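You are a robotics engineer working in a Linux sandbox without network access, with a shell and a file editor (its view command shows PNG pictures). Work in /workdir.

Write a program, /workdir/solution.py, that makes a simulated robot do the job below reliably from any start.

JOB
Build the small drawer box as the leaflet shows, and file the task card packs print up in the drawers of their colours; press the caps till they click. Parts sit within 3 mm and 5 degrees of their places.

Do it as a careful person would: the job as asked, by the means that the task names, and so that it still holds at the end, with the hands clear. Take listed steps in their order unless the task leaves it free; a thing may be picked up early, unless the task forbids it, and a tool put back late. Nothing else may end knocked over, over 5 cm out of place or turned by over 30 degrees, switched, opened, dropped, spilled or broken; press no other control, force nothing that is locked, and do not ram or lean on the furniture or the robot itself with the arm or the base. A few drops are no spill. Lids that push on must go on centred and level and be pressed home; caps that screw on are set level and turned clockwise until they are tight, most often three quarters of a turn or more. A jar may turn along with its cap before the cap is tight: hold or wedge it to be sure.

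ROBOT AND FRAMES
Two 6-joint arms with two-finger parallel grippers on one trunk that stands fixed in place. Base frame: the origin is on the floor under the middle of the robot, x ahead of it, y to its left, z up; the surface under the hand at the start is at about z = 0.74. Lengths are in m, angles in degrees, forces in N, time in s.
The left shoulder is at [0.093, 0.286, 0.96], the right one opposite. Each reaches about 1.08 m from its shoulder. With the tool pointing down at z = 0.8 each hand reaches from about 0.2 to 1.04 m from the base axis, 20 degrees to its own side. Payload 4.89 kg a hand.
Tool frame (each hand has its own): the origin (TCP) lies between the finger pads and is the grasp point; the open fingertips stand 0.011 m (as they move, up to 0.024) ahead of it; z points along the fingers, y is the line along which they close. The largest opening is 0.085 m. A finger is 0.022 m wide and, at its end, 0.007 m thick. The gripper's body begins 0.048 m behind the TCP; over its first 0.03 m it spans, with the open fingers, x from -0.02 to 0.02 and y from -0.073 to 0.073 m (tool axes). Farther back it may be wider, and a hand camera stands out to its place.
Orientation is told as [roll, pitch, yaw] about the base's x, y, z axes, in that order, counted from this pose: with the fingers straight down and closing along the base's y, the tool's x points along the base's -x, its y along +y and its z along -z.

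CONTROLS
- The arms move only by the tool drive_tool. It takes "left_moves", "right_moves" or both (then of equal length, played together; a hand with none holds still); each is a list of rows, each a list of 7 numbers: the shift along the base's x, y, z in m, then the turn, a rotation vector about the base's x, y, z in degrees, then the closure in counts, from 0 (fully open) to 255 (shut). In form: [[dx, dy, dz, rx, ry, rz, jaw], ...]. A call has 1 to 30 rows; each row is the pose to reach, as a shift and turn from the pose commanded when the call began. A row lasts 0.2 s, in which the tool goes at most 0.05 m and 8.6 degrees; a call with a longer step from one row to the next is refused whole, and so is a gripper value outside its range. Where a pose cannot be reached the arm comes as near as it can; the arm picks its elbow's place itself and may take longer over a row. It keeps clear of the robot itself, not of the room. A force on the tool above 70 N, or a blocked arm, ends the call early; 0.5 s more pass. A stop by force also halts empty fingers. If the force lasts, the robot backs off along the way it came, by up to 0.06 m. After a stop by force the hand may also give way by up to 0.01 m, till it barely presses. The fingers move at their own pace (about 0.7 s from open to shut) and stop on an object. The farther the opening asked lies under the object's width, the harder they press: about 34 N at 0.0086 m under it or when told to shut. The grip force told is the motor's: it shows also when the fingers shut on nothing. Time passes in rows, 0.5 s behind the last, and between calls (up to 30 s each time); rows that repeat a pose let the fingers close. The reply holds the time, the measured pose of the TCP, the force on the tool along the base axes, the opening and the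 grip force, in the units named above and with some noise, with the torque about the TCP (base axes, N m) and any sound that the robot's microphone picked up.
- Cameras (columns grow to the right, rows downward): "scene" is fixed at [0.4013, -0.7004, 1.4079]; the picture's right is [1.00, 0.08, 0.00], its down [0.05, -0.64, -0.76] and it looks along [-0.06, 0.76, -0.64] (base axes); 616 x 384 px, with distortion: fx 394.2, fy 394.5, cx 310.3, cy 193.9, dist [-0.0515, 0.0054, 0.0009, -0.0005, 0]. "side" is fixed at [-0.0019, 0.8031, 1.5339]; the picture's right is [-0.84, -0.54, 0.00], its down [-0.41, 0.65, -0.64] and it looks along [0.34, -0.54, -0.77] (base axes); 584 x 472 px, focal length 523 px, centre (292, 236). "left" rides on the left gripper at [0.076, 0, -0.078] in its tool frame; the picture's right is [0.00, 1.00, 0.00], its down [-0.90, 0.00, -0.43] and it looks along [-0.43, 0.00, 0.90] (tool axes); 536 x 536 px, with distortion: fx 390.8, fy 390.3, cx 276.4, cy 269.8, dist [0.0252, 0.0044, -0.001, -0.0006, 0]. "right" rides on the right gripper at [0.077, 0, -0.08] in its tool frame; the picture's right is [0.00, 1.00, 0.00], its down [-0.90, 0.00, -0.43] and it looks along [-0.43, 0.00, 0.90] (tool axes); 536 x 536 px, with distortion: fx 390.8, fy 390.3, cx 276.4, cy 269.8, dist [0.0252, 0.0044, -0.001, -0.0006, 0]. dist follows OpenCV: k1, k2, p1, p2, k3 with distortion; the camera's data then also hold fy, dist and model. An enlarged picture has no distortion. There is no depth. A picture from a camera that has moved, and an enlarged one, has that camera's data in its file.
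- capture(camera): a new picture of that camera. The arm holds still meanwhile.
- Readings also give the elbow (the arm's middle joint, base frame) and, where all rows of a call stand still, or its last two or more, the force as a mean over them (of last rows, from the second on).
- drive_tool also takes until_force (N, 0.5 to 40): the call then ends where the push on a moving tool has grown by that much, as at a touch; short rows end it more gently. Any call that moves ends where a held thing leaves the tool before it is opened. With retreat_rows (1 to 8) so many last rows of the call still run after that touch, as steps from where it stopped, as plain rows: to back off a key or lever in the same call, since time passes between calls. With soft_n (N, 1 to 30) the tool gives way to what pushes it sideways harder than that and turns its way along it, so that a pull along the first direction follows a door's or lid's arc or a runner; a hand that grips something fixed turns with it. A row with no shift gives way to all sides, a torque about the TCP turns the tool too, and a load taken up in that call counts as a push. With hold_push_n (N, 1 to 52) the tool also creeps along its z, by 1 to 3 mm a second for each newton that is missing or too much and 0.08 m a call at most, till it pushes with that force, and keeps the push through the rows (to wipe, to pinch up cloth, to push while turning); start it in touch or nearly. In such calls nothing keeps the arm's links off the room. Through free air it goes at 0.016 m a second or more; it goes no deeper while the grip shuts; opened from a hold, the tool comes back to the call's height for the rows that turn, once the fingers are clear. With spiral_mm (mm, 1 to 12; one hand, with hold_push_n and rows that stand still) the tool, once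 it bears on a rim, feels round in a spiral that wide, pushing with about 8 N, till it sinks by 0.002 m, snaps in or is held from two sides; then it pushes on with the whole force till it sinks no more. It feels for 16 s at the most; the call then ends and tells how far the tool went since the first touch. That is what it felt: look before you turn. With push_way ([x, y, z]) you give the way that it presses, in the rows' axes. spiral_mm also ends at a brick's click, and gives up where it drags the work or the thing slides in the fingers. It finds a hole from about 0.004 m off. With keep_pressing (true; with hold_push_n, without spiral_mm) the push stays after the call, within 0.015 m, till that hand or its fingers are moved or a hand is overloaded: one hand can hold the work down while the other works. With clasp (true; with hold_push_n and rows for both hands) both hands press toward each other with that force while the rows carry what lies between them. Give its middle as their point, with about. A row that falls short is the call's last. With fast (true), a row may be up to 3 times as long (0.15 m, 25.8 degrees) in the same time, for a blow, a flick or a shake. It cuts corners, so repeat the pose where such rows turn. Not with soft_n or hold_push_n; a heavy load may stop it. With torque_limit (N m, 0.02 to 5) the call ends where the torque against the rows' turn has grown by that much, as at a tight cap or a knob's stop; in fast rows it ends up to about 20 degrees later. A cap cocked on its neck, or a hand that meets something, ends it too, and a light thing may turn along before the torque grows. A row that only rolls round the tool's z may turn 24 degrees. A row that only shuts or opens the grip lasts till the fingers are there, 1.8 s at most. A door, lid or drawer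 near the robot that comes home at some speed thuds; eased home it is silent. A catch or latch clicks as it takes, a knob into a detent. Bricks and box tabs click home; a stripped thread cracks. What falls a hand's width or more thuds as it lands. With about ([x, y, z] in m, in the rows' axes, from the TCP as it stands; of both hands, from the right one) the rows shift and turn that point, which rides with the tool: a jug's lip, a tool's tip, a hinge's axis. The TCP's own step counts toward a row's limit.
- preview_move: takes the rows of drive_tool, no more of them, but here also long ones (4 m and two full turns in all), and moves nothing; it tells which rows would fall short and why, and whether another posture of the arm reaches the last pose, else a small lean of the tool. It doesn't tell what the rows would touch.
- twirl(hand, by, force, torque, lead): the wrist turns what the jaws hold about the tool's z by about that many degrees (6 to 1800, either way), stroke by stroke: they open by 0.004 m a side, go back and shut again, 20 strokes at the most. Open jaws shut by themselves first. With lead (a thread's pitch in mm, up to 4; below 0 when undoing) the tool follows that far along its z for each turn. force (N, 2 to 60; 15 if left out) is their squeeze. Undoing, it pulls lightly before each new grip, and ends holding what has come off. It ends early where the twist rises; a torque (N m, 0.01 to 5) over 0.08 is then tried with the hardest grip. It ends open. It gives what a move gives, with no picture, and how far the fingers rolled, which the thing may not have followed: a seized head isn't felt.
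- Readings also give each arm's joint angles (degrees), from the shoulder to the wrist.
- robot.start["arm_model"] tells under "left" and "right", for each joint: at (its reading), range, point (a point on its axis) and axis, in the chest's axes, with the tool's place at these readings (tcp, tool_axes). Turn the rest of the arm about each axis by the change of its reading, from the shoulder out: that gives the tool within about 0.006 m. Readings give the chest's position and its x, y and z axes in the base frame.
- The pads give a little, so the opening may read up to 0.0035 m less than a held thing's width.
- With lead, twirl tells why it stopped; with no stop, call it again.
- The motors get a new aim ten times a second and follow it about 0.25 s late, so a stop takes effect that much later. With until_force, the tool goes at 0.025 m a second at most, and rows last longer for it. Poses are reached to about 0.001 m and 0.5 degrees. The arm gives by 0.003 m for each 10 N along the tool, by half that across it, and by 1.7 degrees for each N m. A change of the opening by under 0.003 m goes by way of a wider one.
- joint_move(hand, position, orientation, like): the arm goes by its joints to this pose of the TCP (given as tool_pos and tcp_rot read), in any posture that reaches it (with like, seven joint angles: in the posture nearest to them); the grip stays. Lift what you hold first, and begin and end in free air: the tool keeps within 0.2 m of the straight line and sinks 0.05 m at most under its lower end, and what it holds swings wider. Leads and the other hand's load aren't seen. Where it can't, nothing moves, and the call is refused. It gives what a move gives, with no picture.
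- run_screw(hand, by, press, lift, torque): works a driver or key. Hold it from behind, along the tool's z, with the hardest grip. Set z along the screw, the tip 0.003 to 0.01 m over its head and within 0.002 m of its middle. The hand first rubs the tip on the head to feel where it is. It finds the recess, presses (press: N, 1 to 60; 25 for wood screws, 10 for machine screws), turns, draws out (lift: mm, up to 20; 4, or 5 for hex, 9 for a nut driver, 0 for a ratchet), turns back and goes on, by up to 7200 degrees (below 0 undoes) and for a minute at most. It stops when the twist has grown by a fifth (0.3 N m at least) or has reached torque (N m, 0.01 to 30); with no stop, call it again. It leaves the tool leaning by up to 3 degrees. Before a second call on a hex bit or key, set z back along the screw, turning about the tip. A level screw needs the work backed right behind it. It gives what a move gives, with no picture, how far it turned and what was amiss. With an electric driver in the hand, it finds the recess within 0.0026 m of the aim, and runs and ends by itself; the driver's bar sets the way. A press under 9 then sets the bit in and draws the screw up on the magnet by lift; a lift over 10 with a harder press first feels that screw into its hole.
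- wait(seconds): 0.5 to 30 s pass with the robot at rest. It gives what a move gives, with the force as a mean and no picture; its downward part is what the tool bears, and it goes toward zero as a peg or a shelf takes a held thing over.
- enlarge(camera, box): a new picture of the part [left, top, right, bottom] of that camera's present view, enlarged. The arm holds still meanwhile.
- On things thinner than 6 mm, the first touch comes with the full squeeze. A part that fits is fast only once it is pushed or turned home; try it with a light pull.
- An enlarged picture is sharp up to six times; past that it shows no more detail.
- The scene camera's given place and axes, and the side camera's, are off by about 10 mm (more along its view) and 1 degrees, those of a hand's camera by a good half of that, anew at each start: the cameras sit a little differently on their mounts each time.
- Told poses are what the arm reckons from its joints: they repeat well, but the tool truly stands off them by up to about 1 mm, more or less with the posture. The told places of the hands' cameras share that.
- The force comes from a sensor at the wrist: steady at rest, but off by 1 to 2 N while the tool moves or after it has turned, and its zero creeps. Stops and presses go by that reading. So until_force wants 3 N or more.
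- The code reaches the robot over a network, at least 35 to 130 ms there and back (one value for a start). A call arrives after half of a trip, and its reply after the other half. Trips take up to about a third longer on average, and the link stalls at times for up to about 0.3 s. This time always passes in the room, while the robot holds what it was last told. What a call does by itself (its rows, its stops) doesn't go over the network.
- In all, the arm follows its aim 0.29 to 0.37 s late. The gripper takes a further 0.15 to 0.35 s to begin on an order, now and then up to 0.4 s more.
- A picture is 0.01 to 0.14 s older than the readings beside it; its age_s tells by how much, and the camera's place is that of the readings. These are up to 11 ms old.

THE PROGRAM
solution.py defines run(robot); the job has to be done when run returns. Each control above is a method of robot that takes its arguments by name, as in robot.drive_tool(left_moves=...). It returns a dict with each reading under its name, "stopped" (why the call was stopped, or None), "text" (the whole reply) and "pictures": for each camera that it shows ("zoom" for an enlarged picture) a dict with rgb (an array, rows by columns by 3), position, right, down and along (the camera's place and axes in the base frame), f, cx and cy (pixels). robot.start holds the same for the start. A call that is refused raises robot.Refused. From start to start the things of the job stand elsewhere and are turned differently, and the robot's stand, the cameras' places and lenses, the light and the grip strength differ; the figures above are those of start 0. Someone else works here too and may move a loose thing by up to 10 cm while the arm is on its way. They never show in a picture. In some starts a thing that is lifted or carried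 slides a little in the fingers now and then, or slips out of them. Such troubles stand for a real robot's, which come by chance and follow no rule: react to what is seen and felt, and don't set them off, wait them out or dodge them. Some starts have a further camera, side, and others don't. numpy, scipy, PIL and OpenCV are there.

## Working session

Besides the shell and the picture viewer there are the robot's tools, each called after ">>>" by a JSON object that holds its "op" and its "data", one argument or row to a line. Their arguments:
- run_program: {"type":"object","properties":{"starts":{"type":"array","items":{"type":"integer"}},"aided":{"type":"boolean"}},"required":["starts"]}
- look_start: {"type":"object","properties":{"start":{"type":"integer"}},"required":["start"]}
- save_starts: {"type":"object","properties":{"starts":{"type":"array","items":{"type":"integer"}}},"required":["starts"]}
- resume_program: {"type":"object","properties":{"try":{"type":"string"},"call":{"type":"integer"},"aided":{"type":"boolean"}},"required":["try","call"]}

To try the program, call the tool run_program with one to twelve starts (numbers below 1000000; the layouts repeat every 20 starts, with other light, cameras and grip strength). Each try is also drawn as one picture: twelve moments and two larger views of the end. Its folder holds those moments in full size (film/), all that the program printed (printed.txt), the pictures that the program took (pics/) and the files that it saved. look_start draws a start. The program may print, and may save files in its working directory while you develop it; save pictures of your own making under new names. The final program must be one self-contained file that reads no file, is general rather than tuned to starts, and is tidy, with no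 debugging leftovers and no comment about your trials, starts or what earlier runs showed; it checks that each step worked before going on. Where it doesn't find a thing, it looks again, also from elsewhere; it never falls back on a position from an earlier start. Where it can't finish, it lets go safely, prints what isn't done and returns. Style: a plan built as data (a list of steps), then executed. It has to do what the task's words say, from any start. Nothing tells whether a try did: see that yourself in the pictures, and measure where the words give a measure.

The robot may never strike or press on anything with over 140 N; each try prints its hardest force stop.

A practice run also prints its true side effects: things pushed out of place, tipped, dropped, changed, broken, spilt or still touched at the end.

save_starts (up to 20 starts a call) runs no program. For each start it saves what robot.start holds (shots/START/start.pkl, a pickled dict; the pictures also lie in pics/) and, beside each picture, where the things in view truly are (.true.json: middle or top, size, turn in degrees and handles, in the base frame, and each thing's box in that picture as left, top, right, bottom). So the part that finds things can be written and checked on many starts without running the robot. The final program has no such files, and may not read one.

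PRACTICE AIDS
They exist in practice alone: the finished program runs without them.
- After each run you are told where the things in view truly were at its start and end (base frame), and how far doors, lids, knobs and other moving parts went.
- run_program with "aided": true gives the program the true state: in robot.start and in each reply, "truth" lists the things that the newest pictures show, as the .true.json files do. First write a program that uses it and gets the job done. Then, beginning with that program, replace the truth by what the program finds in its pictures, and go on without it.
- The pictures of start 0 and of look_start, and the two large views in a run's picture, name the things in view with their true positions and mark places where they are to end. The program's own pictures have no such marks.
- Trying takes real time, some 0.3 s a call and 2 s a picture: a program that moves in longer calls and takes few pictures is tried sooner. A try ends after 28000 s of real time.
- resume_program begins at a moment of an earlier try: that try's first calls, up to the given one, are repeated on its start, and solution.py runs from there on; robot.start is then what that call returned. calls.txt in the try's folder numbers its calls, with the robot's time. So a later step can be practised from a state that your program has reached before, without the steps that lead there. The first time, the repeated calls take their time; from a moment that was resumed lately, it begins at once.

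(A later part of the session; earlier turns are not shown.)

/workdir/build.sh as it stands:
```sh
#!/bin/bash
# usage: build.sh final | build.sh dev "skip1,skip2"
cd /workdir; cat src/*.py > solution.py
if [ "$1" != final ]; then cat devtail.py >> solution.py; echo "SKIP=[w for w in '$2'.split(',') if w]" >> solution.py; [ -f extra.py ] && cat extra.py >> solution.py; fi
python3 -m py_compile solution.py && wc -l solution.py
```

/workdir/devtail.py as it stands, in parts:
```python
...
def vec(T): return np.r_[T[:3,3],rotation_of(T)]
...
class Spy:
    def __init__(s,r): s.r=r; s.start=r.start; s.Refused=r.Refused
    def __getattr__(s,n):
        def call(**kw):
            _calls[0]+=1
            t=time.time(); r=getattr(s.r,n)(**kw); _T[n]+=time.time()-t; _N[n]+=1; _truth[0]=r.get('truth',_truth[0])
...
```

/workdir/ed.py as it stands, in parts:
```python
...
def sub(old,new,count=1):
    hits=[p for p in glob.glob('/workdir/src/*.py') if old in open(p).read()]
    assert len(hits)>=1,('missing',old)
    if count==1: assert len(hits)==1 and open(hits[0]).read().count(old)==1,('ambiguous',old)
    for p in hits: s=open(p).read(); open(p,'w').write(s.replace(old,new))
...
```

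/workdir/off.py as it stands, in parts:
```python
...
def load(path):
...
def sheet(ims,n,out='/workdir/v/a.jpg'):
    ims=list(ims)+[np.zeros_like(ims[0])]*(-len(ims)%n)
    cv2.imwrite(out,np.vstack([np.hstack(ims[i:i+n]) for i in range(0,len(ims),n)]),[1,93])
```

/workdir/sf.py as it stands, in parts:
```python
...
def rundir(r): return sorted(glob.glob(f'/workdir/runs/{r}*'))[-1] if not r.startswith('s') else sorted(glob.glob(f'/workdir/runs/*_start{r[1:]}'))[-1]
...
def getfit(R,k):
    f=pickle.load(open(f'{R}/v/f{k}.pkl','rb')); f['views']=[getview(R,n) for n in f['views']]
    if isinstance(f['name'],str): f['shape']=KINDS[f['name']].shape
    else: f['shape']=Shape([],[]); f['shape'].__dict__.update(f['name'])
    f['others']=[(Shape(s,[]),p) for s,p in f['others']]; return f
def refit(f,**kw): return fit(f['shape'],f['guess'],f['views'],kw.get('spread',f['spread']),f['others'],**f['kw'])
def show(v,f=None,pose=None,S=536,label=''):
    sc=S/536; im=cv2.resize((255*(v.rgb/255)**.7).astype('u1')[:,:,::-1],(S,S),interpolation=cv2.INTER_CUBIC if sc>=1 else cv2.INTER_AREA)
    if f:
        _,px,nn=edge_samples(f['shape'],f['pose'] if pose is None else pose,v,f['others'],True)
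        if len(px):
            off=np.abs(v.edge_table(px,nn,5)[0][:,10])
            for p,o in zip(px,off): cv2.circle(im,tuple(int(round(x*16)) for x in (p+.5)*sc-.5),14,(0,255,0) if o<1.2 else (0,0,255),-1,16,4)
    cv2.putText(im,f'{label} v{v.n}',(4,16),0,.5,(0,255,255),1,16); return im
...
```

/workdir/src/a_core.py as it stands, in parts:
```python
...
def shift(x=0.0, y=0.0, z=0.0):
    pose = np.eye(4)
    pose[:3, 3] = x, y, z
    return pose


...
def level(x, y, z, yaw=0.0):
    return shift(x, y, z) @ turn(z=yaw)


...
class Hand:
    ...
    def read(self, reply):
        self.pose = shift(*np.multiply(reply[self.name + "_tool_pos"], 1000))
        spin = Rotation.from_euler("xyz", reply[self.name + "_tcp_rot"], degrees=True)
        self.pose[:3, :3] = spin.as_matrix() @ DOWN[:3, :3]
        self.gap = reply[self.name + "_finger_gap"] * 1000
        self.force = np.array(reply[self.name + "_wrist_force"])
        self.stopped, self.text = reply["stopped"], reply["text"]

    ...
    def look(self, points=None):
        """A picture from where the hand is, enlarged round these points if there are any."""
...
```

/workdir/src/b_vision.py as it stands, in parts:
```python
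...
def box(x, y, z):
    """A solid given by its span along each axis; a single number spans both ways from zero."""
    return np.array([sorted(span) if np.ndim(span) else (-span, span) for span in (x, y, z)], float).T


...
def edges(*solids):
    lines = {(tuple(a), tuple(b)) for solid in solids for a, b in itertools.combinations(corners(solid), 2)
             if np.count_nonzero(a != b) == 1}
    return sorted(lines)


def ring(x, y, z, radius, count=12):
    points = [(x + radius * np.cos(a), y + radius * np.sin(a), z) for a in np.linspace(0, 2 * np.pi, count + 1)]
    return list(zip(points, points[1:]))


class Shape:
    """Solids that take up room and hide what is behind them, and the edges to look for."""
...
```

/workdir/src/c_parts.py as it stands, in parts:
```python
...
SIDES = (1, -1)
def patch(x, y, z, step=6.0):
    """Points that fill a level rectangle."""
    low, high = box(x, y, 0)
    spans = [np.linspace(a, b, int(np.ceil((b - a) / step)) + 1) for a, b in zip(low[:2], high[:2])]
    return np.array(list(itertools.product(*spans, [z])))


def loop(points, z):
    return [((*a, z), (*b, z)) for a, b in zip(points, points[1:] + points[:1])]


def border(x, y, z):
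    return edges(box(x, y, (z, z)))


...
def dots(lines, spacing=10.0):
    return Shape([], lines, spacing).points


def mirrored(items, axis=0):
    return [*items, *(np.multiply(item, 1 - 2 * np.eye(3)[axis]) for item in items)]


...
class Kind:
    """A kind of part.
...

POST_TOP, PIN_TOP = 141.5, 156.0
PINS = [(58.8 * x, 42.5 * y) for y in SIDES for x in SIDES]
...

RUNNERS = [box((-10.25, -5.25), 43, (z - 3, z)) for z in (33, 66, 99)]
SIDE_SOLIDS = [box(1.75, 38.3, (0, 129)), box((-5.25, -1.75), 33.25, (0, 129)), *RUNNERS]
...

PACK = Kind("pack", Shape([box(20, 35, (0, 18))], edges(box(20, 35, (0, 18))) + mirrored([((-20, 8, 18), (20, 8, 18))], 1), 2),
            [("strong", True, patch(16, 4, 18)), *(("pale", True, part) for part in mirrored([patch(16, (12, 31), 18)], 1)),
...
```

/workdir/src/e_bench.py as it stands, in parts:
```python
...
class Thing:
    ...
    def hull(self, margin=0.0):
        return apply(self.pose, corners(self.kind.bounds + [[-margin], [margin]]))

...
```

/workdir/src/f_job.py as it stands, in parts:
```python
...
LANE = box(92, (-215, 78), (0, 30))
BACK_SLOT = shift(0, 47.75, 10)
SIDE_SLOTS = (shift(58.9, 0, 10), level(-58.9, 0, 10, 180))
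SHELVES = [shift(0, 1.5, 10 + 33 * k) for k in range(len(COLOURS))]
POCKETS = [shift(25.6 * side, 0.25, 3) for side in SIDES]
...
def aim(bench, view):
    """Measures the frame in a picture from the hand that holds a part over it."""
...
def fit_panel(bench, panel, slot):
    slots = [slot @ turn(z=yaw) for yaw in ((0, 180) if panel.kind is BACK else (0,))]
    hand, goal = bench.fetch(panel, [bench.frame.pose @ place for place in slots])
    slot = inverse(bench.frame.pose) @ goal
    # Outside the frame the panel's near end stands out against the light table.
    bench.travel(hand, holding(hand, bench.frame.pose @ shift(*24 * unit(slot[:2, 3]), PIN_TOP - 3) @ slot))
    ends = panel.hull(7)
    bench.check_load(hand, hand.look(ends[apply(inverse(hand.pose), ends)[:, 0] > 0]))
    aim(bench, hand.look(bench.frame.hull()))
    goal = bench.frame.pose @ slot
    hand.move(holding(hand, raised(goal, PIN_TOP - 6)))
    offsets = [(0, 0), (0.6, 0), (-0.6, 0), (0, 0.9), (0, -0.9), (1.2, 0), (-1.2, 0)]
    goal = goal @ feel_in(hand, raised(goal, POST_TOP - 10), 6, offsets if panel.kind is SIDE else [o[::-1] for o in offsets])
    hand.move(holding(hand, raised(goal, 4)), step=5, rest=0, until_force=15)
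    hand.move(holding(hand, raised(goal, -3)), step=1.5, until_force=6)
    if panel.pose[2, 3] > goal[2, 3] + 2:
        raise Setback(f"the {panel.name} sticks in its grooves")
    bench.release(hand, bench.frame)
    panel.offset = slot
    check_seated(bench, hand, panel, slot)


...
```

View /workdir/start0/pics/000_scene.png

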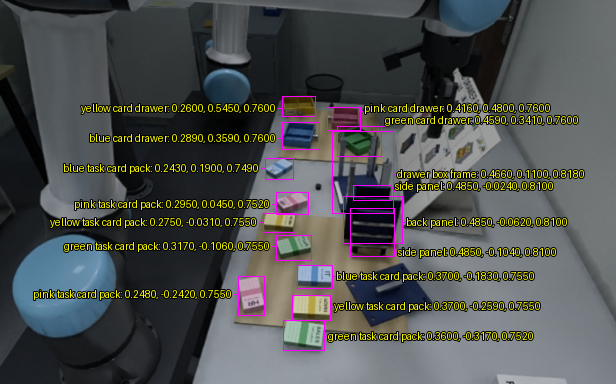

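```bash
cd /workdir && cat ed.py lg.sh sf.py dims.py mock.py; ls runs; ls runs/015_start8; cat start0/pics/000_scene.json | head -c 600; python3 -c "
import json;d=json.load(open('shots/0/pics/000_scene.true.json')) if True else 0
print(json.dumps(d)[:3500])"
```

```text
import glob
def sub(old,new,count=1):
    hits=[p for p in glob.glob('/workdir/src/*.py') if old in open(p).read()]
    assert len(hits)>=1,('missing',old)
    if count==1: assert len(hits)==1 and open(hits[0]).read().count(old)==1,('ambiguous',old)
    for p in hits: s=open(p).read(); open(p,'w').write(s.replace(old,new))
def redef(name,new):
    "replace a top-level function or a method by name"
    import re
    for p in glob.glob('/workdir/src/*.py'):
        L=open(p).read().split('\n')
        for i,l in enumerate(L):
            m=re.match(r'( *)def '+name+r'\(',l)
            if m:
                ind=len(m.group(1)); j=i+1
                while j<len(L) and (not L[j].strip() or len(L[j])-len(L[j].lstrip())>ind): j+=1
                if new.strip():
                    while not L[j-1].strip(): j-=1
                open(p,'w').write('\n'.join(L[:i]+(new.strip('\n').split('\n') if new.strip() else [])+L[j:])); return
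    raise KeyError(name)
#!/bin/bash
# lg.sh START "from step text" [max lines]
f=$(ls -d /workdir/runs/*_start$1 | tail -1)/log.txt
sed -n "/STEP.*$2/,\$p" $f | sed -E 's/  +/ /g; s/\[ /[/g; s/ \]/]/g; s/\{.until_force.: ([0-9]+)\}/uf\1/; s/stopped in row [0-9]+ \([a-z]+ hand\): /STOP /' | cut -c1-170 | head -n ${3:-150}
# sf.py RUN fit numbers... : draws fits ; vN draws plain view
exec(open('/workdir/off.py').read())
KINDS={'frame':FRAME,'side':SIDE,'back':BACK,'drawer':DRAWER,'pack':PACK,'plate':PLATE,'cap':CAP}
def rundir(r): return sorted(glob.glob(f'/workdir/runs/{r}*'))[-1] if not r.startswith('s') else sorted(glob.glob(f'/workdir/runs/*_start{r[1:]}'))[-1]
def getview(R,n):
    d=pickle.load(open(f'{R}/v/{n}.pkl','rb')); h=fake(d['hand']); h.pose,h.gap=d['pose'],d['gap']
    try: h.mount,h.white=pickle.load(open(f'{R}/v/hands.pkl','rb'))[h.name]
    except FileNotFoundError: pass
    v=View(h,dict(d['picture'],rgb=cv2.imdecode(d['picture']['png'],1))); v.truth=d['truth']; v.n=n; return v
def getfit(R,k):
    f=pickle.load(open(f'{R}/v/f{k}.pkl','rb')); f['views']=[getview(R,n) for n in f['views']]
    if isinstance(f['name'],str): f['shape']=KINDS[f['name']].shape
    else: f['shape']=Shape([],[]); f['shape'].__dict__.update(f['name'])
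    f['others']=[(Shape(s,[]),p) for s,p in f['others']]; return f
def refit(f,**kw): return fit(f['shape'],f['guess'],f['views'],kw.get('spread',f['spread']),f['others'],**f['kw'])
def show(v,f=None,pose=None,S=536,label=''):
    sc=S/536; im=cv2.resize((255*(v.rgb/255)**.7).astype('u1')[:,:,::-1],(S,S),interpolation=cv2.INTER_CUBIC if sc>=1 else cv2.INTER_AREA)
    if f:
        _,px,nn=edge_samples(f['shape'],f['pose'] if pose is None else pose,v,f['others'],True)
        if len(px):
            off=np.abs(v.edge_table(px,nn,5)[0][:,10])
            for p,o in zip(px,off): cv2.circle(im,tuple(int(round(x*16)) for x in (p+.5)*sc-.5),14,(0,255,0) if o<1.2 else (0,0,255),-1,16,4)
    cv2.putText(im,f'{label} v{v.n}',(4,16),0,.5,(0,255,255),1,16); return im
if __name__=='__main__':
    import os
    R=rundir(sys.argv[1]); ims=[]; S=int(os.environ.get('S',500))
    for a in sys.argv[2:]:
        if a[0]=='v': ims.append(show(getview(R,int(a[1:])),S=S))
        else: f=getfit(R,int(a)); ims+=[show(v,f,S=S,label='f'+a) for v in f['views']]
    sheet(ims,min(len(ims),1610//S))
# dims.py kind runs... : offsets of the model's coordinates that explain the edge residuals
__name__='x'; exec(open('sf.py').read())
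import os
name=sys.argv[1]; sh=KINDS[name].shape; sym={'frame':(0,),'side':(1,),'drawer':(0,)}.get(name,(0,1))
tang={tuple(p):t for p,t in zip(sh.points,sh.tangents)}; keys={}; blocks=[]
for r in sys.argv[2:]:
    R=rundir(r)
    for fn in glob.glob(R+'/v/f*.pkl'):
        d=pickle.load(open(fn,'rb'))
        if d['name']!=name or max(d['views'])<14: continue
        f=getfit(R,int(os.path.basename(fn)[1:-4])); f['views']=[v for v in f['views'] if v.n>=14]
        res=fit(sh,f['pose'],f['views'],[.7,.7,.7,.3,.3,.3],f['others'])
        if res.support<.68: continue
        rows=[]
        for v,P,px,nn in res.matches:
            if not len(P): continue
            sc=np.linalg.norm(apply(res.pose,P)-v.eye,axis=1)/v.focal[0]; g=lambda T,Q: np.sum((v.project(apply(T,Q))-px)*nn,1)*sc
            e=g(res.pose,P); Jp=np.stack([(g(res.pose@nudge(.01*a),P)-e)*100 for a in np.eye(6)],1); Jc=np.stack([(g(res.pose,P+.01*a)-e)*100 for a in np.eye(3)],1)
            for p,ee,jp,jc in zip(P,e,Jp,Jc):
                t=tang[tuple(p)]; ent={}
                for a in range(3):
                    if abs(t[a])<1e-6: ent[keys.setdefault(('xyz'[a],round(abs(p[a]) if a in sym else p[a],2)),len(keys))]=jc[a]*(np.sign(p[a]) if a in sym else 1)
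                rows.append((ee,jp,ent))
        blocks.append(rows)
K=len(keys); x=np.zeros(K); W=[np.ones(len(b)) for b in blocks]
for it in range(8):
    A=np.eye(K)*1.; B=np.zeros(K); st=[]
    for b,w in zip(blocks,W):
        e=np.array([r[0] for r in b]); Jp=np.array([r[1] for r in b]); Jd=np.zeros((len(b),K))
        for i,r in enumerate(b):
            for k,val in r[2].items(): Jd[i,k]=val
        S=np.linalg.solve((Jp.T*w)@Jp+1e-3*np.eye(6),Jp.T*w); e2=e-Jp@(S@e); J2=Jd-Jp@(S@Jd); A+=(J2.T*w)@J2; B-=(J2.T*w)@e2; st.append((e2,J2))
    x=np.linalg.solve(A,B); W=[1/(1+((e+J@x)/.15)**2) for e,J in st]
print(name,len(blocks),' '.join(f'{k[0]}{k[1]:g}:{x[i]:+.2f}({A[i,i]:.0f})' for k,i in sorted(keys.items()) if A[i,i]>3))
exec(open('off.py').read())
import traceback
class R:
    class Refused(Exception): pass
    def __init__(s): s.start=pickle.load(open('shots/0/start.pkl','rb')); s.st=dict(s.start); s.rows=0
    def preview_move(s,**k): return {'text':''}
    def drive_tool(s,**k):
        n='left' if 'left_moves' in k else 'right'; rows=np.array(k[n+'_moves']); r=rows[-1]; s.rows+=len(rows)
        assert np.linalg.norm(np.diff(np.vstack([[0,0,0],rows[:,:3]]),axis=0),axis=1).max()<=0.05
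        Rs=Rotation.from_rotvec(np.vstack([[0,0,0],rows[:,3:6]]),degrees=True); assert np.degrees((Rs[1:]*Rs[:-1].inv()).magnitude()).max()<=8.6
        s.st[n+'_tool_pos']=np.array(s.st[n+'_tool_pos'])+r[:3]
        s.st[n+'_tcp_rot']=(Rs[-1]*Rotation.from_euler('xyz',s.st[n+'_tcp_rot'],degrees=True)).as_euler('xyz',degrees=True)
        g=np.interp(r[6],[0,60,130,200,255],[85.3,65.2,42.3,18.4,0])
        if r[6]==255:
            g=s.st[n+'_finger_gap']*1000; f=sys._getframe(1)
            while f and not isinstance(f.f_locals.get('grip'),Grip): f=f.f_back
            if f: g=f.f_locals['grip'].width-1
        s.st[n+'_finger_gap']=g/1000; return s.st
def state(s):
    r=R(); b=Bench(r); d=pickle.load(open(f'st/{s}.pkl','rb'))
    for t,p in zip(b.parts,d['parts']): t.put(p)
    fx=[fixture(*f) for f in d['fix']]; b.leaflet,b.boards=fx[0],fx[1:]
    b.area=table_area(b); return r,b
Hand.look=lambda s,p=None: types.SimpleNamespace(hand=s)
Bench.confirm=lambda *a,**k: True
Bench.check_load=lambda *a,**k: True
fit=lambda shape,guess,*a,**k: Fit(guess,1.0)
def plan_view(b,S=.4):
    im=np.full((int(760*S),int(1320*S),3),200,'u1'); P=lambda p: np.int32(np.c_[700-p[:,1],920-p[:,0]]*S)
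    col={'green':(0,160,0),'yellow':(0,210,240),'pink':(160,100,240),'blue':(230,140,40),None:(70,20,20)}
    for t in b.boards: cv2.fillConvexPoly(im,cv2.convexHull(P(t.hull())),(140,180,210))
    L=apply(b.leaflet.pose,patch(b.leaflet.kind.bounds[:,0],b.leaflet.kind.bounds[:,1],0,5)); cv2.fillConvexPoly(im,cv2.convexHull(P(L[L[:,2]>740])),(255,255,255))
    cv2.polylines(im,[P(b.area[:,0])],True,(90,90,90))
    for t in b.parts: cv2.fillConvexPoly(im,cv2.convexHull(P(t.hull())),col[t.colour])
    if b.site is not None: cv2.polylines(im,[cv2.convexHull(P(apply(b.site,corners(LANE))))],True,(0,0,255))
    return im
if __name__=='__main__':
    ims=[]
    for s in map(int,sys.argv[1:]):
        r,b=state(s); t0=time.time(); out=''
        try: b.site=choose_site(b); out=[t.name for t in in_lane(b,b.site)]
        except Setback as e: print(e)
        ims.append(plan_view(b))
        for st in make_plan(b)[1:]:
            try: st.action(b,*st.arguments)
            except Exception as e: print(s,"FAIL",st.text,repr(e),[vec(a.pose) for a in st.arguments if isinstance(a,Thing)],vec(b.frame.pose)); break
        print(s,out,'rows',r.rows,'cpu',round(time.time()-t0))
    sheet(ims,3)
002_start1
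003_start1
004_start4
005_start4
006_start4
007_start13
007_start4
007_start9
008_start0
008_start1
008_start2
008_start3
008_start4
008_start5
008_start6
008_start7
008_start8
008_start9
009_start4
010_start0
011_start0
012_start0
013_start0
014_start8
015_start8
calls.txt
film
film.png
log.txt
pics
printed.txt
solution.py
v
{"position": [0.4013, -0.7004, 1.4079], "right": [0.9968, 0.08, 0.0], "down": [0.0516, -0.6427, -0.7644], "along": [-0.0611, 0.7619, -0.6448], "f": 394.2, "cx": 310.3, "cy": 193.9, "fy": 394.5, "dist": [-0.0515, 0.0054, 0.0009, -0.0005, 0], "model": "radial", "age_s": 0.039}{"time_s": 0.0, "things": [{"name": "drawer box frame", "centre": [0.466, 0.11, 0.818], "size": [0.14, 0.12, 0.156], "yaw": -79.0, "tilt": 0, "foot_top_z": [0.74, 0.896], "box": [332, 131, 393, 213]}, {"name": "side panel", "centre": [0.485, -0.024, 0.81], "size": [0.012, 0.086, 0.129], "yaw": -90.0, "tilt": 0, "foot_top_z": [0.746, 0.875], "box": [353, 185, 391, 200]}, {"name": "side panel", "centre": [0.485, -0.104, 0.81], "size": [0.012, 0.086, 0.129], "yaw": -90.0, "tilt": 0, "foot_top_z": [0.746, 0.875], "box": [350, 208, 394, 256]}, {"name": "back panel", "centre": [0.485, -0.062, 0.81], "size": [0.004, 0.116, 0.129], "yaw": -90.0, "tilt": 2, "foot_top_z": [0.746, 0.875], "box": [343, 196, 402, 243]}, {"name": "green card drawer", "centre": [0.459, 0.341, 0.76], "size": [0.105, 0.105, 0.028], "yaw": -52.0, "tilt": 0, "foot_top_z": [0.746, 0.774], "box": [337, 126, 381, 156]}, {"name": "green task card pack", "centre": [0.36, -0.317, 0.752], "size": [0.04, 0.07, 0.018], "yaw": -93.0, "tilt": 9, "foot_top_z": [0.74, 0.765], "box": [283, 320, 324, 350]}, {"name": "green task card pack", "centre": [0.317, -0.106, 0.755], "size": [0.04, 0.07, 0.018], "yaw": -67.0, "tilt": 0, "foot_top_z":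 [0.746, 0.764], "box": [276, 235, 311, 260]}, {"name": "yellow card drawer", "centre": [0.26, 0.545, 0.76], "size": [0.105, 0.105, 0.028], "yaw": 12.0, "tilt": 0, "foot_top_z": [0.746, 0.774], "box": [282, 96, 315, 116]}, {"name": "yellow task card pack", "centre": [0.275, -0.031, 0.755], "size": [0.04, 0.07, 0.018], "yaw": -92.0, "tilt": 0, "foot_top_z": [0.746, 0.764], "box": [263, 213, 295, 232]}, {"name": "yellow task card pack", "centre": [0.37, -0.259, 0.755], "size": [0.04, 0.07, 0.018], "yaw": -88.0, "tilt": 0, "foot_top_z": [0.746, 0.764], "box": [292, 295, 330, 320]}, {"name": "pink card drawer", "centre": [0.416, 0.48, 0.76], "size": [0.105, 0.105, 0.028], "yaw": -90.0, "tilt": 0, "foot_top_z": [0.746, 0.774], "box": [327, 107, 360, 130]}, {"name": "pink task card pack", "centre": [0.248, -0.242, 0.755], "size": [0.04, 0.07, 0.018], "yaw": -159.0, "tilt": 0, "foot_top_z": [0.746, 0.764], "box": [238, 276, 264, 315]}, {"name": "pink task card pack", "centre": [0.295, 0.045, 0.752], "size": [0.04, 0.07, 0.018], "yaw": 127.0, "tilt": 5, "foot_top_z": [0.74, 0.764], "box": [276, 192, 308, 214]}, {"name": "blue card drawer", "centre": [0.289, 0.359, 0.76], "size": [0.105, 0.105, 0.028], "yaw": 86.0, "tilt": 0, "foot_top_z": [0.746, 0.774], "box": [282, 122, 319, 149]}, {"name": "blue task card pack", "centre": [0.243, 0.19, 0.749], "size": [0.04, 0.07, 0.018], "yaw": 143.0, "tilt": 0, "foot_top_z": [0.74, 0.758], "box": [265, 158, 293, 179]}, {"name": "blue task card pack", "centre": [0.37, -0.183, 0.755], "size": [0.04, 0.07, 0.018], "yaw": -88.0, "tilt": 0, "foot_top_z": [0.746, 0.764], "box": [297, 265, 332, 288]}]}
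```

```bash
cd /workdir && cat > /tmp/e1.py <<'EOF'
import sys; sys.path.insert(0,'/workdir')
from ed import *
s=open('/workdir/src/c_parts.py').read()
a=s.index('POST_TOP, PIN_TOP'); b=s.index('RUNNERS =')
s=s[:a]+'''FLOOR, POST_TOP, PIN_TOP = 12.0, 141.5, 156.0
PINS = [(58.75 * x, 42.5 * y) for y in SIDES for x in SIDES]
FRONT_POST = [(53.5, -46), (64, -46), (64, -34), (61, -34), (61, -39), (56.5, -39), (56.5, -34), (53.5, -34)]
BACK_POST = [(53.5, 34), (56.5, 34), (56.5, 39), (61, 39), (61, 34), (64, 34), (64, 54), (53.5, 54),
             (53.5, 49.75), (58.5, 49.75), (58.5, 45.25), (53.5, 45.25)]
POSTS = mirrored([box((53.5, 64), span, (FLOOR, POST_TOP)) for span in ((-46, -34), (34, 54))])
BASE = box(70, 60, (0, FLOOR))
FRAME = Kind("frame", Shape(
    [BASE, *POSTS, *(box((x - 2.5, x + 2.5), (y - 2.5, y + 2.5), (POST_TOP, PIN_TOP)) for x, y in PINS)],
    [*edges(BASE), *border(45, (-57, -48), FLOOR + 0.2), *(line for line in edges(*POSTS) if line[0][2] != line[1][2]),
     *mirrored(loop(FRONT_POST, POST_TOP) + loop(BACK_POST, POST_TOP)) * 3,
     *(line for x, y in PINS for line in ring(x, y, PIN_TOP, 1.6))]),
    [("navy", True, patch(64, (-42, 54), 10, 12)), ("white", True, patch(40, (-53, -52), 10)),
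     ("navy", False, dots(border(77, 67, 7), 15))])

'''+s[b:]
open('/workdir/src/c_parts.py','w').write(s)
sub('((-20, 8, 18), (20, 8, 18))','((-20, 7, 18), (20, 7, 18))')
sub('''BACK_SLOT = shift(0, 47.75, 10)
SIDE_SLOTS = (shift(58.9, 0, 10), level(-58.9, 0, 10, 180))
SHELVES = [shift(0, 1.5, 10 + 33 * k)''','''BACK_SLOT = shift(0, 47.5, FLOOR)
SIDE_SLOTS = (shift(58.75, 0, FLOOR), level(-58.75, 0, FLOOR, 180))
SHELVES = [shift(0, 1.5, FLOOR + 33 * k)''')
sub('POST_TOP - 10','POST_TOP - FLOOR')
EOF
python3 /tmp/e1.py && ./build.sh dev && cat off.py && for k in frame side back pack; do python3 dims.py $k 013 014 015; done
```

```text
1474 solution.py
import glob, pickle, types, time, sys
for f in sorted(glob.glob('/workdir/src/*.py')): exec(compile(open(f).read(),f,'exec'))
np.set_printoptions(precision=2,suppress=True,linewidth=170)
def fake(name):
    h=Hand.__new__(Hand); h.name=name; h.side=1 if name=='left' else -1; h.base=np.array([60.,420*h.side]); h.mount=CAMERA_MOUNT; h.zoom=1.; h.white=np.ones(3); h.gap=85.3; h.pose=np.eye(4); return h
def load(path):
    H={n:fake(n) for n in ('left','right')}; V=[]
    for d in pickle.load(open(path,'rb')):
        if 'tp' in d:
            h=H[d['arm']]; h.pose=shift(*d['tp']*1000); h.pose[:3,:3]=d['tR']; v=View(h,d)
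        else:
            h=H[d['hand']]; h.pose=d['pose']; h.gap=d['gap']; v=View(h,d['picture'])
            if 'mount' in d: h.mount,h.white=d['mount'],d['white']
        v.truth=d.get('truth'); v.d=d; V.append(v)
    return H,V
def vec(T): return np.r_[T[:3,3],rotation_of(T)]
def draw(view,items,scale=1,crop=None,gamma=0.8):
    im=(255*(view.rgb/255)**gamma).astype('u1')[:,:,::-1]; o=np.zeros(2)
    if crop:
        c=view.project(apply(items[0][1],items[0][0].points.mean(0))); o=np.clip(c-crop/2,0,536-crop).astype(int); im=im[o[1]:o[1]+crop,o[0]:o[0]+crop]
    im=cv2.resize(im,None,fx=scale,fy=scale,interpolation=cv2.INTER_CUBIC)
    for sh,T in items:
        for p in edge_samples(sh,T,view,(),True)[1]:
            cv2.circle(im,tuple(int(round(x*16)) for x in (p-o+.5)*scale-.5),12,(0,0,255),-1,16,4)
    return im
def sheet(ims,n,out='/workdir/v/a.jpg'):
    ims=list(ims)+[np.zeros_like(ims[0])]*(-len(ims)%n)
    cv2.imwrite(out,np.vstack([np.hstack(ims[i:i+n]) for i in range(0,len(ims),n)]),[1,93])
frame 12 x45:+0.08(56) x53.5:+0.01(926) x56.5:-0.08(166) x58.5:-0.01(41) x61:-0.17(163) x64:-0.10(760) x70:-0.05(501) y-60:-0.05(219) y-57:-0.79(49) y-48:-0.63(101) y-46:+0.13(433) y-39:+0.06(87) y-34:-0.02(472) y34:+0.05(439) y39:-0.17(66) y45.25:+0.16(51) y49.75:-0.05(53) y54:-0.11(354) y60:-0.12(218) z12:-0.67(46) z12.2:+0.10(9) z141.5:+0.18(69) z156:-0.24(46)
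side 13 x-10.25:+0.04(291) x-5.25:+0.19(430) x-1.75:-0.06(280) x1.75:-0.18(290) y33.25:+0.05(236) y38.3:-0.01(424) y43:-0.08(129) z30:+0.17(5) z33:-0.20(7) z63:+0.17(10) z66:-0.12(14) z96:+0.37(6) z99:-0.36(19) z129:-0.18(23)
back 7 x57.75:-0.03(141) y1.75:-0.04(439)
pack 16 x20:-0.06(580) y7:-0.08(505) y35:-0.04(210) z0:+0.12(38) z18:-0.12(38)
```

```bash
cd /workdir && ./lg.sh 8 "stand the frame" 140
```

```text
STEP stand the frame there t=191 cpu=33 call=67
 #69 route l [581. 101.9 940.5] F[0.3 0.9 0.4] g84.8 
 fit49 fetch frame v[23] s=0.84 n=546 d=[0. 1.1 0.8 0.4 0.1 0.1] at [630.8 156.3 741.1]
 agree 0.99
 #71 fetch l [581. 101.8 940.5] F[-0.3 0.7 0.3] g34.0 
 #72 fetch l [581.1 101.9 908.4] F[0.3 1.3 0.3] g34.0 
 #73 fetch l [580.9 102.6 876.6] F[0.1 -0.1 -0.1] g34.0 uf8 
 #74 fetch l [580.7 102.4 876.6] F[-1. -0.7 1.5] g10.4 
 #75 fetch l [580.8 102.5 906.6] F[-0.3 -0.2 -4.2] g10.4 
 #76 route l [673.3 209.9 906.5] F[-0.7 -2.3 -4.8] g10.4 
 #77 route l [655.7 224.7 905.5] F[-0.6 -2.3 -5.1] g10.4 
 fit50 check_load frame v[24] s=0.78 n=337 d=[-1.4 0. -1.2 0.3 0.7 0.1] at [612.5 166.7 768.9]
 #79 lay_down l [656.3 225.2 887.3] F[-0.4 -2.1 -5.] g10.4 
 #80 lay_down l [657.2 225.6 876.9] F[-0.2 -0.3 -2.2] g10.4 uf6 STOP the force on the tool changed by as much as was asked; the c 
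 #81 release l [657.3 225.7 877.] F[-0.4 -0.1 0.3] g24.4 
 #82 rise l [656.7 225.8 941.8] F[0.2 0. -0.2] g24.4 
 #83 rise l [656.8 225.8 941.7] F[0.1 0.3 -0.1] g85.3 
 fit51 lay_down frame v[25] s=0.85 n=555 d=[0.4 0.3 1. -0.2 0. 0.2] at [612.2 165.7 741.]
 agree 0.99
 #87 route l [330.6 619.5 1080.5] F[-0.3 -0.3 0.] g85.3 
 #88 route r [591.9 153.4 1040.1] F[-1.4 -0.7 -0.5] g85.3 
 #91 route r [680.6 46.2 1040.3] F[2.3 0.8 1.4] g85.3 
 fit52 measure_frame frame v[27, 26] s=0.85 n=1851 d=[-0.9 -0.7 -1.5 0.2 -0.1 0.] at [611.5 166.6 739.5]
 agree 0.94
STEP slide in the back panel t=265 cpu=36 call=92
 #94 route r [634.2 -13.1 939.1] F[0.1 -0.9 0.3] g85.3 
 fit53 fetch back v[28] s=0.92 n=253 d=[0. 0.4 -0.4 -0. -0.1 -0.1] at [634. -9.4 745.7]
 agree 1.00
 #96 fetch r [634.2 -13.1 939.2] F[0. -0.8 0.5] g23.2 
 #97 fetch r [633.6 -12.4 906.5] F[-0.7 -0.3 -0.6] g23.2 
 #98 fetch r [633.8 -12.5 873.2] F[-0.6 -0.3 0.8] g23.2 uf8 
 #99 fetch r [633.8 -12.5 873.2] F[0.1 0.2 0.8] g3.6 
 #100 fetch r [633.6 -12.7 904.] F[0. -0.8 -0.3] g3.6 
 #101 route r [684. 166.6 1029.9] F[-3.2 -1.4 -2.] g3.6 
 fit54 check_load back v[29] s=1.00 n=95 d=[0.2 0. -0.4 0. 0.2 0.] at [683.8 166.8 901.2]
 fit55 aim frame v[30] s=0.87 n=892 d=[-0.2 0.2 -0.3 -0. -0. 0.] at [611.6 166.9 739.2]
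 #104 fit_panel r [659.3 166.9 1028.3] F[-3.8 -0.6 -2.7] g3.6 
 #105 feel_in r [658.4 166.2 1023.1] F[0.5 -0.3 0.5] g3.6 uf10 
 #106 feel_in r [659.4 166.9 1018.] F[-0.1 -0.3 -0.9] g3.6 uf8 
 #107 feel_in r [659.4 166.3 1013.] F[0.3 -0.1 0.2] g3.6 uf8 
 #108 feel_in r [659.1 166.6 1010.6] F[0.4 0.7 -0.6] g3.6 uf8 
 #109 feel_in r [659.2 166.6 1007.3] F[-0.9 -1.1 0.1] g3.6 uf5 STOP the force on the tool changed by as much as was asked; the 
 #110 feel_in r [659.6 166.6 1023.6] F[0.2 -0.1 -0.2] g3.6 uf10 
 #111 feel_in r [658.3 166.4 1017.7] F[1.1 0.5 -0.3] g3.6 uf8 
 #112 feel_in r [659. 167.1 1013.3] F[0. 0.2 0.4] g3.6 uf8 
 #113 feel_in r [658.2 166.4 1011.4] F[0.1 -0.2 -0.7] g3.6 uf8 
 #114 feel_in r [658.7 166.5 1003.2] F[0.9 -0.5 -0.3] g3.6 uf5 
 #115 fit_panel r [659.1 166.6 881.5] F[-1.1 0.2 -0.3] g3.6 uf15 
 #116 fit_panel r [658.8 166.8 879.3] F[0.6 -0.4 0.3] g3.6 uf6 STOP the force on the tool changed by as much as was asked; the 
 #117 release r [658.8 166.8 879.3] F[0.1 -0.7 -0.8] g18.1 
 #118 rise r [659. 167.3 943.9] F[0.2 0. -0.4] g18.1 
 #119 rise r [659. 167.3 943.9] F[0.1 -0.4 0.1] g84.8 
 fit56 check_seated back v[31] s=0.97 n=68 d=[0. 0.3 -0.5 -0.2 -0.2 0.5] at [659. 167.1 748.7]
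STEP slide in side panel 1 t=334 cpu=37 call=120
 #122 route r [634.4 -51.1 941.2] F[-1.9 -0.7 -0.8] g84.8 
 fit57 fetch side v[32] s=0.92 n=354 d=[0.7 -0.5 -0.1 -0.1 -0.3 0.] at [634.6 -48.9 745.4]
 agree 1.00
 #124 fetch r [634.3 -51.1 941.2] F[-1.6 -0.3 -0.6] g26.0 
 #125 fetch r [633.6 -51. 907.6] F[-0.8 -0.1 -1.] g26.0 
 #126 fetch r [634.2 -50.9 875.7] F[-0.3 -0.8 -0.5] g25.6 uf8 
 #127 fetch r [634.2 -50.9 875.7] F[-0.3 -1. -0.1] g6.9 
 #128 fetch r [634.4 -50.8 905.7] F[0. 0. -1.1] g6.9 
 #129 route r [614.8 73.4 1051.9] F[3.1 0.2 1.9] g6.9 
 #130 route r [612. 85.5 1033.6] F[4.4 -0.1 3.2] g6.9 
 fit58 check_load side v[33] s=0.96 n=207 d=[0.3 -0.1 -4. -0.2 -0. -0.6] at [612.1 83.7 899.2]
 fit59 aim frame v[34] s=0.82 n=741 d=[0.1 -0.2 -0.3 -0.1 -0.1 -0.1] at [611.4 166.8 738.9]
 #133 fit_panel r [611. 110.4 1032.5] F[4.3 0.4 2.7] g6.9 
 #134 feel_in r [611.2 110.5 1029.4] F[0.4 -0.3 -0.3] g6.9 uf10 
 #135 feel_in r [611.7 109.8 1023.] F[-0.2 0.4 -0.4] g6.9 uf8 
 #136 feel_in r [611. 110.4 1018.3] F[0. 0.7 -0.9] g6.9 uf8 
 #137 feel_in r [611.4 110.1 1016.] F[-1. -0.5 -0.6] g6.9 uf8 
 #138 feel_in r [611.4 110. 1009.] F[0.2 0.6 -0.2] g6.9 uf5 
 #139 fit_panel r [611.2 109.9 888.1] F[0.4 -3.2 0.7] g6.9 uf15 
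 #140 fit_panel r [611.3 110. 885.3] F[-0.9 -1.1 -0.1] g6.9 uf6 STOP the force on the tool changed by as much as was asked; the 
 #141 release r [611.3 110. 885.3] F[-1.2 -0.1 -0.9] g20.9 
 #142 rise r [610.9 110.4 950.1] F[0.3 0.9 -0.1] g20.9 
 #143 rise r [611. 110.4 950.1] F[-0.3 0.7 -1.1] g84.8 
 fit60 check_seated side v[35] s=0.82 n=136 d=[-0.1 -0. 2.8 0.2 0.1 0.6] at [611.6 108.3 751.8]
 FAIL slide in side panel 1 : Setback('the side panel does not sit in its place') ['fit_panel:1278', 'check_seated:1284']
STEP slide in side panel 2 t=387 cpu=37 call=144
 #149 route r [627.3 29.2 942.] F[-0.6 0.2 0.3] g84.8 
 fit61 fetch side v[36] s=0.89 n=304 d=[-0.1 -0.5 -0.4 -0.1 -0.1 0.] at [634.3 30.6 745.8]
 agree 1.00
 #151 fetch r [627.3 29.2 942.1] F[-0.4 0.6 -0.1] g25.6 
 #152 fetch r [627.8 28.7 908.9] F[-0.9 -0.2 0.1] g25.6 
 #153 fetch r [627.7 28.8 876.6] F[-0.1 0.4 0.] g25.6 uf8 
 #154 fetch r [627.7 28.8 876.6] F[0.5 0.5 -0.3] g6.9 
 #155 fetch r [626.8 28.8 906.] F[-0.1 0.3 -1.1] g6.9 
 #156 route r [605.2 248. 1032.8] F[0.7 0.7 -0.9] g6.9 
 fit62 check_load side v[37] s=0.93 n=185 d=[0.4 0.6 -0.4 0.4 -0.1 0.6] at [610.7 250.8 901.7]
 fit63 aim frame v[38] s=0.83 n=480 d=[0.6 -0.3 0.3 -0.3 0.1 0.2] at [611.3 166.5 739.2]
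 #159 fit_panel r [604.9 223.4 1030.3] F[0.6 0. -0.3] g6.9 
 #160 feel_in r [604.8 223.6 1025.7] F[-0.2 -0.5 -1.2] g6.9 uf10 
 #161 feel_in r [605.4 223.2 1020.3] F[-0.2 0. -0.2] g6.9 uf8 
 #162 feel_in r [604.7 222.5 1016.] F[0.2 0.2 -0.7] g6.9 uf8 
 #163 feel_in r [604.7 224.2 1012.6] F[-0.4 -0.2 -0.5] g6.9 uf8 
 #164 feel_in r [605.2 222.8 1005.8] F[0.5 1. -0.3] g6.9 uf5 
 #165 fit_panel r [604.8 223.5 885.7] F[1.3 2.9 1.8] g6.9 uf15 
 #166 fit_panel r [605. 223.4 882.6] F[0. -0.4 1.1] g6.9 uf6 STOP the force on the tool changed by as much as was asked; the 
 FAIL slide in side panel 2 : Setback('the side panel sticks in its grooves') ['fit_panel:1275']
END t=438 cpu=38 pics=39 {'drive_tool': (108, 316), 'capture': (17, 23), 'preview_move': (19, 27), 'enlarge': (22, 29)}
```

```bash
cd /workdir && cat > /tmp/t.py <<'EOF'
__name__='x'; exec(open('sf.py').read())
R=rundir('015'); f=getfit(R,52); r=refit(f); print(r.support,vec(r.pose)); 
sheet([show(v,f,r.pose,S=800) for v in f['views']],2)
EOF
python3 /tmp/t.py
```

```text
0.8735105407882676 [611.33 166.38 739.71  -0.13  -0.09 -89.85]
```

View /workdir/v/a.jpg

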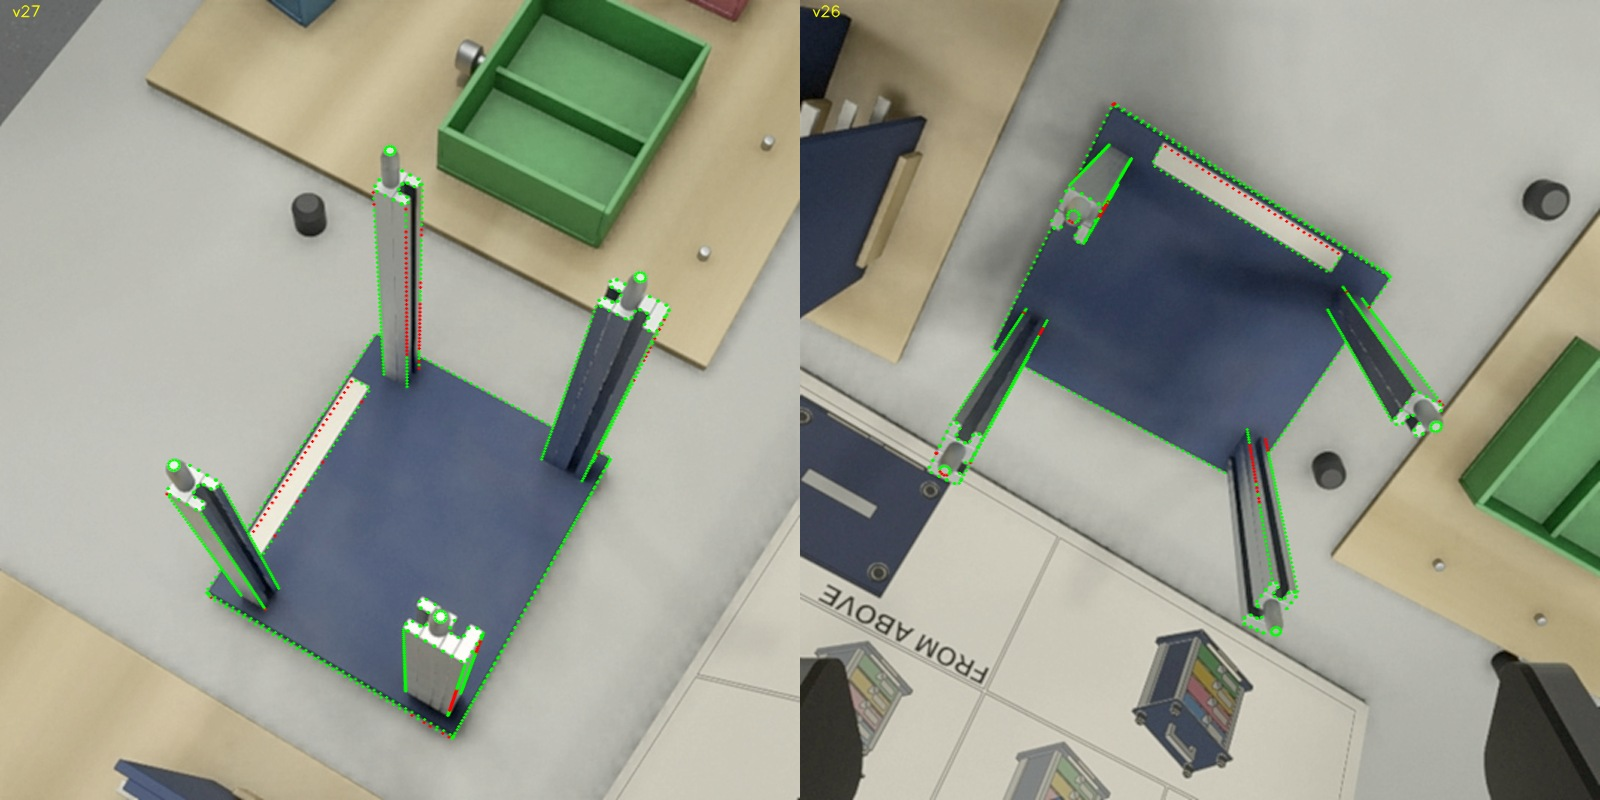

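```bash
cd /workdir && python3 - <<'EOF'
from ed import *
sub('border(45, (-57, -48), FLOOR + 0.2)','border(45, (-58.5, -48.5), FLOOR + 0.2)')
sub('patch(40, (-53, -52), 10)','patch(40, (-54, -53), 10)')
sub('aim(bench, hand.look(bench.frame.hull()))','aim(bench, hand.look())')
EOF
cat > extra.py <<'EOF'
LAX=True
RESUME=("015_start8","slide in side panel 2")
EOF
./build.sh dev
```

```text
1475 solution.py
```

>>> {"op": "resume_program", "data": {
  "try": "015_start8",
  "call": 144,
  "aided": true
}}

```text
start 8: the program ran to its end; ended at 261 s after 0 calls; force stops 0; side effects: none; picture: runs/016_start8/film.png
truly, at the start (base frame, m): drawer box frame middle [0.631, 0.156, 0.818], turned 84.0 degrees; side panel middle [0.635, 0.026, 0.81], turned -90.0 degrees; side panel middle [0.635, -0.054, 0.81], turned -90.0 degrees; back panel middle [0.635, -0.012, 0.81], turned -90.0 degrees; green card drawer middle [0.566, 0.38, 0.76], turned -90.0 degrees; green task card pack middle [0.379, -0.063, 0.755], turned -84.0 degrees; green task card pack middle [0.463, 0.145, 0.749], turned 32.0 degrees; yellow card drawer middle [0.433, 0.579, 0.76], turned -113.0 degrees; yellow task card pack middle [0.483, -0.215, 0.755], turned 92.0 degrees; yellow task card pack middle [0.531, -0.054, 0.755], turned 100.0 degrees; pink card drawer middle [0.566, 0.53, 0.76], turned -90.0 degrees; pink task card pack middle [0.423, -0.341, 0.749], turned 87.0 degrees; pink task card pack middle [0.675, -0.106, 0.755], turned -107.0 degrees; blue card drawer middle [0.393, 0.426, 0.76], turned -101.0 degrees; blue task card pack middle [0.547, -0.319, 0.749], turned -81.0 degrees; blue task card pack middle [0.52, -0.133, 0.755], turned -88.0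 degrees
truly, at the end (base frame, m): drawer box frame middle [0.613, 0.166, 0.818], turned -90.0 degrees; side panel middle [0.635, 0.026, 0.81], turned -90.0 degrees; side panel middle [0.612, 0.112, 0.816], turned 90.0 degrees; back panel middle [0.66, 0.166, 0.816], turned 0.0 degrees; green card drawer middle [0.566, 0.38, 0.76], turned -90.0 degrees; green task card pack middle [0.379, -0.063, 0.755], turned -84.0 degrees; green task card pack middle [0.426, 0.018, 0.755], turned 33.0 degrees; yellow card drawer middle [0.433, 0.579, 0.76], turned -113.0 degrees; yellow task card pack middle [0.483, -0.215, 0.755], turned 92.0 degrees; yellow task card pack middle [0.531, -0.054, 0.755], turned 100.0 degrees; pink card drawer middle [0.566, 0.53, 0.76], turned -90.0 degrees; pink task card pack middle [0.423, -0.341, 0.749], turned 87.0 degrees; pink task card pack middle [0.675, -0.106, 0.755], turned -107.0 degrees; blue card drawer middle [0.393, 0.426, 0.76], turned -101.0 degrees; blue task card pack middle [0.547, -0.319, 0.749], turned -81.0 degrees; blue task card pack middle [0.52, -0.133, 0.755], turned -88.0 degrees
Traceback (most recent call last):
  File "solution.py", line 1470, in run
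    try: _run(Spy(robot))
         ~~~~^^^^^^^^^^^^
  File "solution.py", line 1394, in run
    bench = Bench(robot)
  File "solution.py", line 883, in __init__
    self.hands = [Hand(robot, "left"), Hand(robot, "right")]
                  ~~~~^^^^^^^^^^^^^^^
  File "solution.py", line 129, in __init__
    self.lens = robot.start["pictures"][name]
                ~~~~~~~~~~~~~~~~~~~~~~~^^^^^^
KeyError: 'left'
```

```bash
cd /workdir && python3 - <<'EOF'
s=open('devtail.py').read()
s=s.replace("    def __init__(s,r): s.r=r; s.start=r.start; s.Refused=r.Refused\n","""    def __init__(s,r):
        s.r=r; s.start=r.start; s.Refused=r.Refused
        if RESUME: s.start=dict(r.start,pictures={n:s.capture(camera=n)['pictures'][n] for n in ('left','right')})
""")
open('devtail.py','w').write(s)
EOF
./build.sh dev
```

```text
1477 solution.py
```

>>> {"op": "resume_program", "data": {
  "try": "015_start8",
  "call": 144,
  "aided": true
}}

```text
start 8: the program ran to its end; ended at 362 s after 68 calls; force stops 0; side effects: file sales cards1 is still touched; picture: runs/017_start8/film.png
truly, at the start (base frame, m): drawer box frame middle [0.631, 0.156, 0.818], turned 84.0 degrees; side panel middle [0.635, 0.026, 0.81], turned -90.0 degrees; side panel middle [0.635, -0.054, 0.81], turned -90.0 degrees; back panel middle [0.635, -0.012, 0.81], turned -90.0 degrees; green card drawer middle [0.566, 0.38, 0.76], turned -90.0 degrees; green task card pack middle [0.379, -0.063, 0.755], turned -84.0 degrees; green task card pack middle [0.463, 0.145, 0.749], turned 32.0 degrees; yellow card drawer middle [0.433, 0.579, 0.76], turned -113.0 degrees; yellow task card pack middle [0.483, -0.215, 0.755], turned 92.0 degrees; yellow task card pack middle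 [0.531, -0.054, 0.755], turned 100.0 degrees; pink card drawer middle [0.566, 0.53, 0.76], turned -90.0 degrees; pink task card pack middle [0.423, -0.341, 0.749], turned 87.0 degrees; pink task card pack middle [0.675, -0.106, 0.755], turned -107.0 degrees; blue card drawer middle [0.393, 0.426, 0.76], turned -101.0 degrees; blue task card pack middle [0.547, -0.319, 0.749], turned -81.0 degrees; blue task card pack middle [0.52, -0.133, 0.755], turned -88.0 degrees
truly, at the end (base frame, m): drawer box frame middle [0.613, 0.165, 0.818], turned -90.0 degrees; side panel middle [0.613, 0.219, 0.816], turned -90.0 degrees; side panel middle [0.612, 0.111, 0.816], turned 90.0 degrees; back panel middle [0.66, 0.165, 0.816], turned 0.0 degrees; green card drawer middle [0.471, 0.166, 0.754], turned -90.0 degrees; green task card pack middle [0.379, -0.063, 0.755], turned -84.0 degrees; green task card pack middle [0.455, 0.142, 0.776], turned -89.0 degrees; yellow card drawer middle [0.433, 0.579, 0.76], turned -113.0 degrees; yellow task card pack middle [0.483, -0.215, 0.755], turned 92.0 degrees; yellow task card pack middle [0.531, -0.054, 0.755], turned 100.0 degrees; pink card drawer middle [0.566, 0.53, 0.76], turned -90.0 degrees; pink task card pack middle [0.423, -0.341, 0.749], turned 87.0 degrees; pink task card pack middle [0.675, -0.106, 0.755], turned -107.0 degrees; blue card drawer middle [0.393, 0.426, 0.76], turned -101.0 degrees; blue task card pack middle [0.547, -0.319, 0.749], turned -81.0 degrees; blue task card pack middle [0.52, -0.133, 0.755], turned -88.0 degrees
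Traceback (most recent call last):
  File "solution.py", line 1472, in run
    try: _run(Spy(robot))
         ~~~~^^^^^^^^^^^^
  File "solution.py", line 1396, in run
    step.action(bench, *step.arguments)
    ~~~~~~~~~~~^^^^^^^^^^^^^^^^^^^^^^^^
  File "solution.py", line 1462, in action
    try: return step.action(*a)
                ~~~~~~~~~~~^^^^
  File "solution.py", line 1306, in file_pack
    raise Setback(f"the {pack.name} meets the drawer's rim")
<run_path>.Setback: the green pack meets the drawer's rim
```

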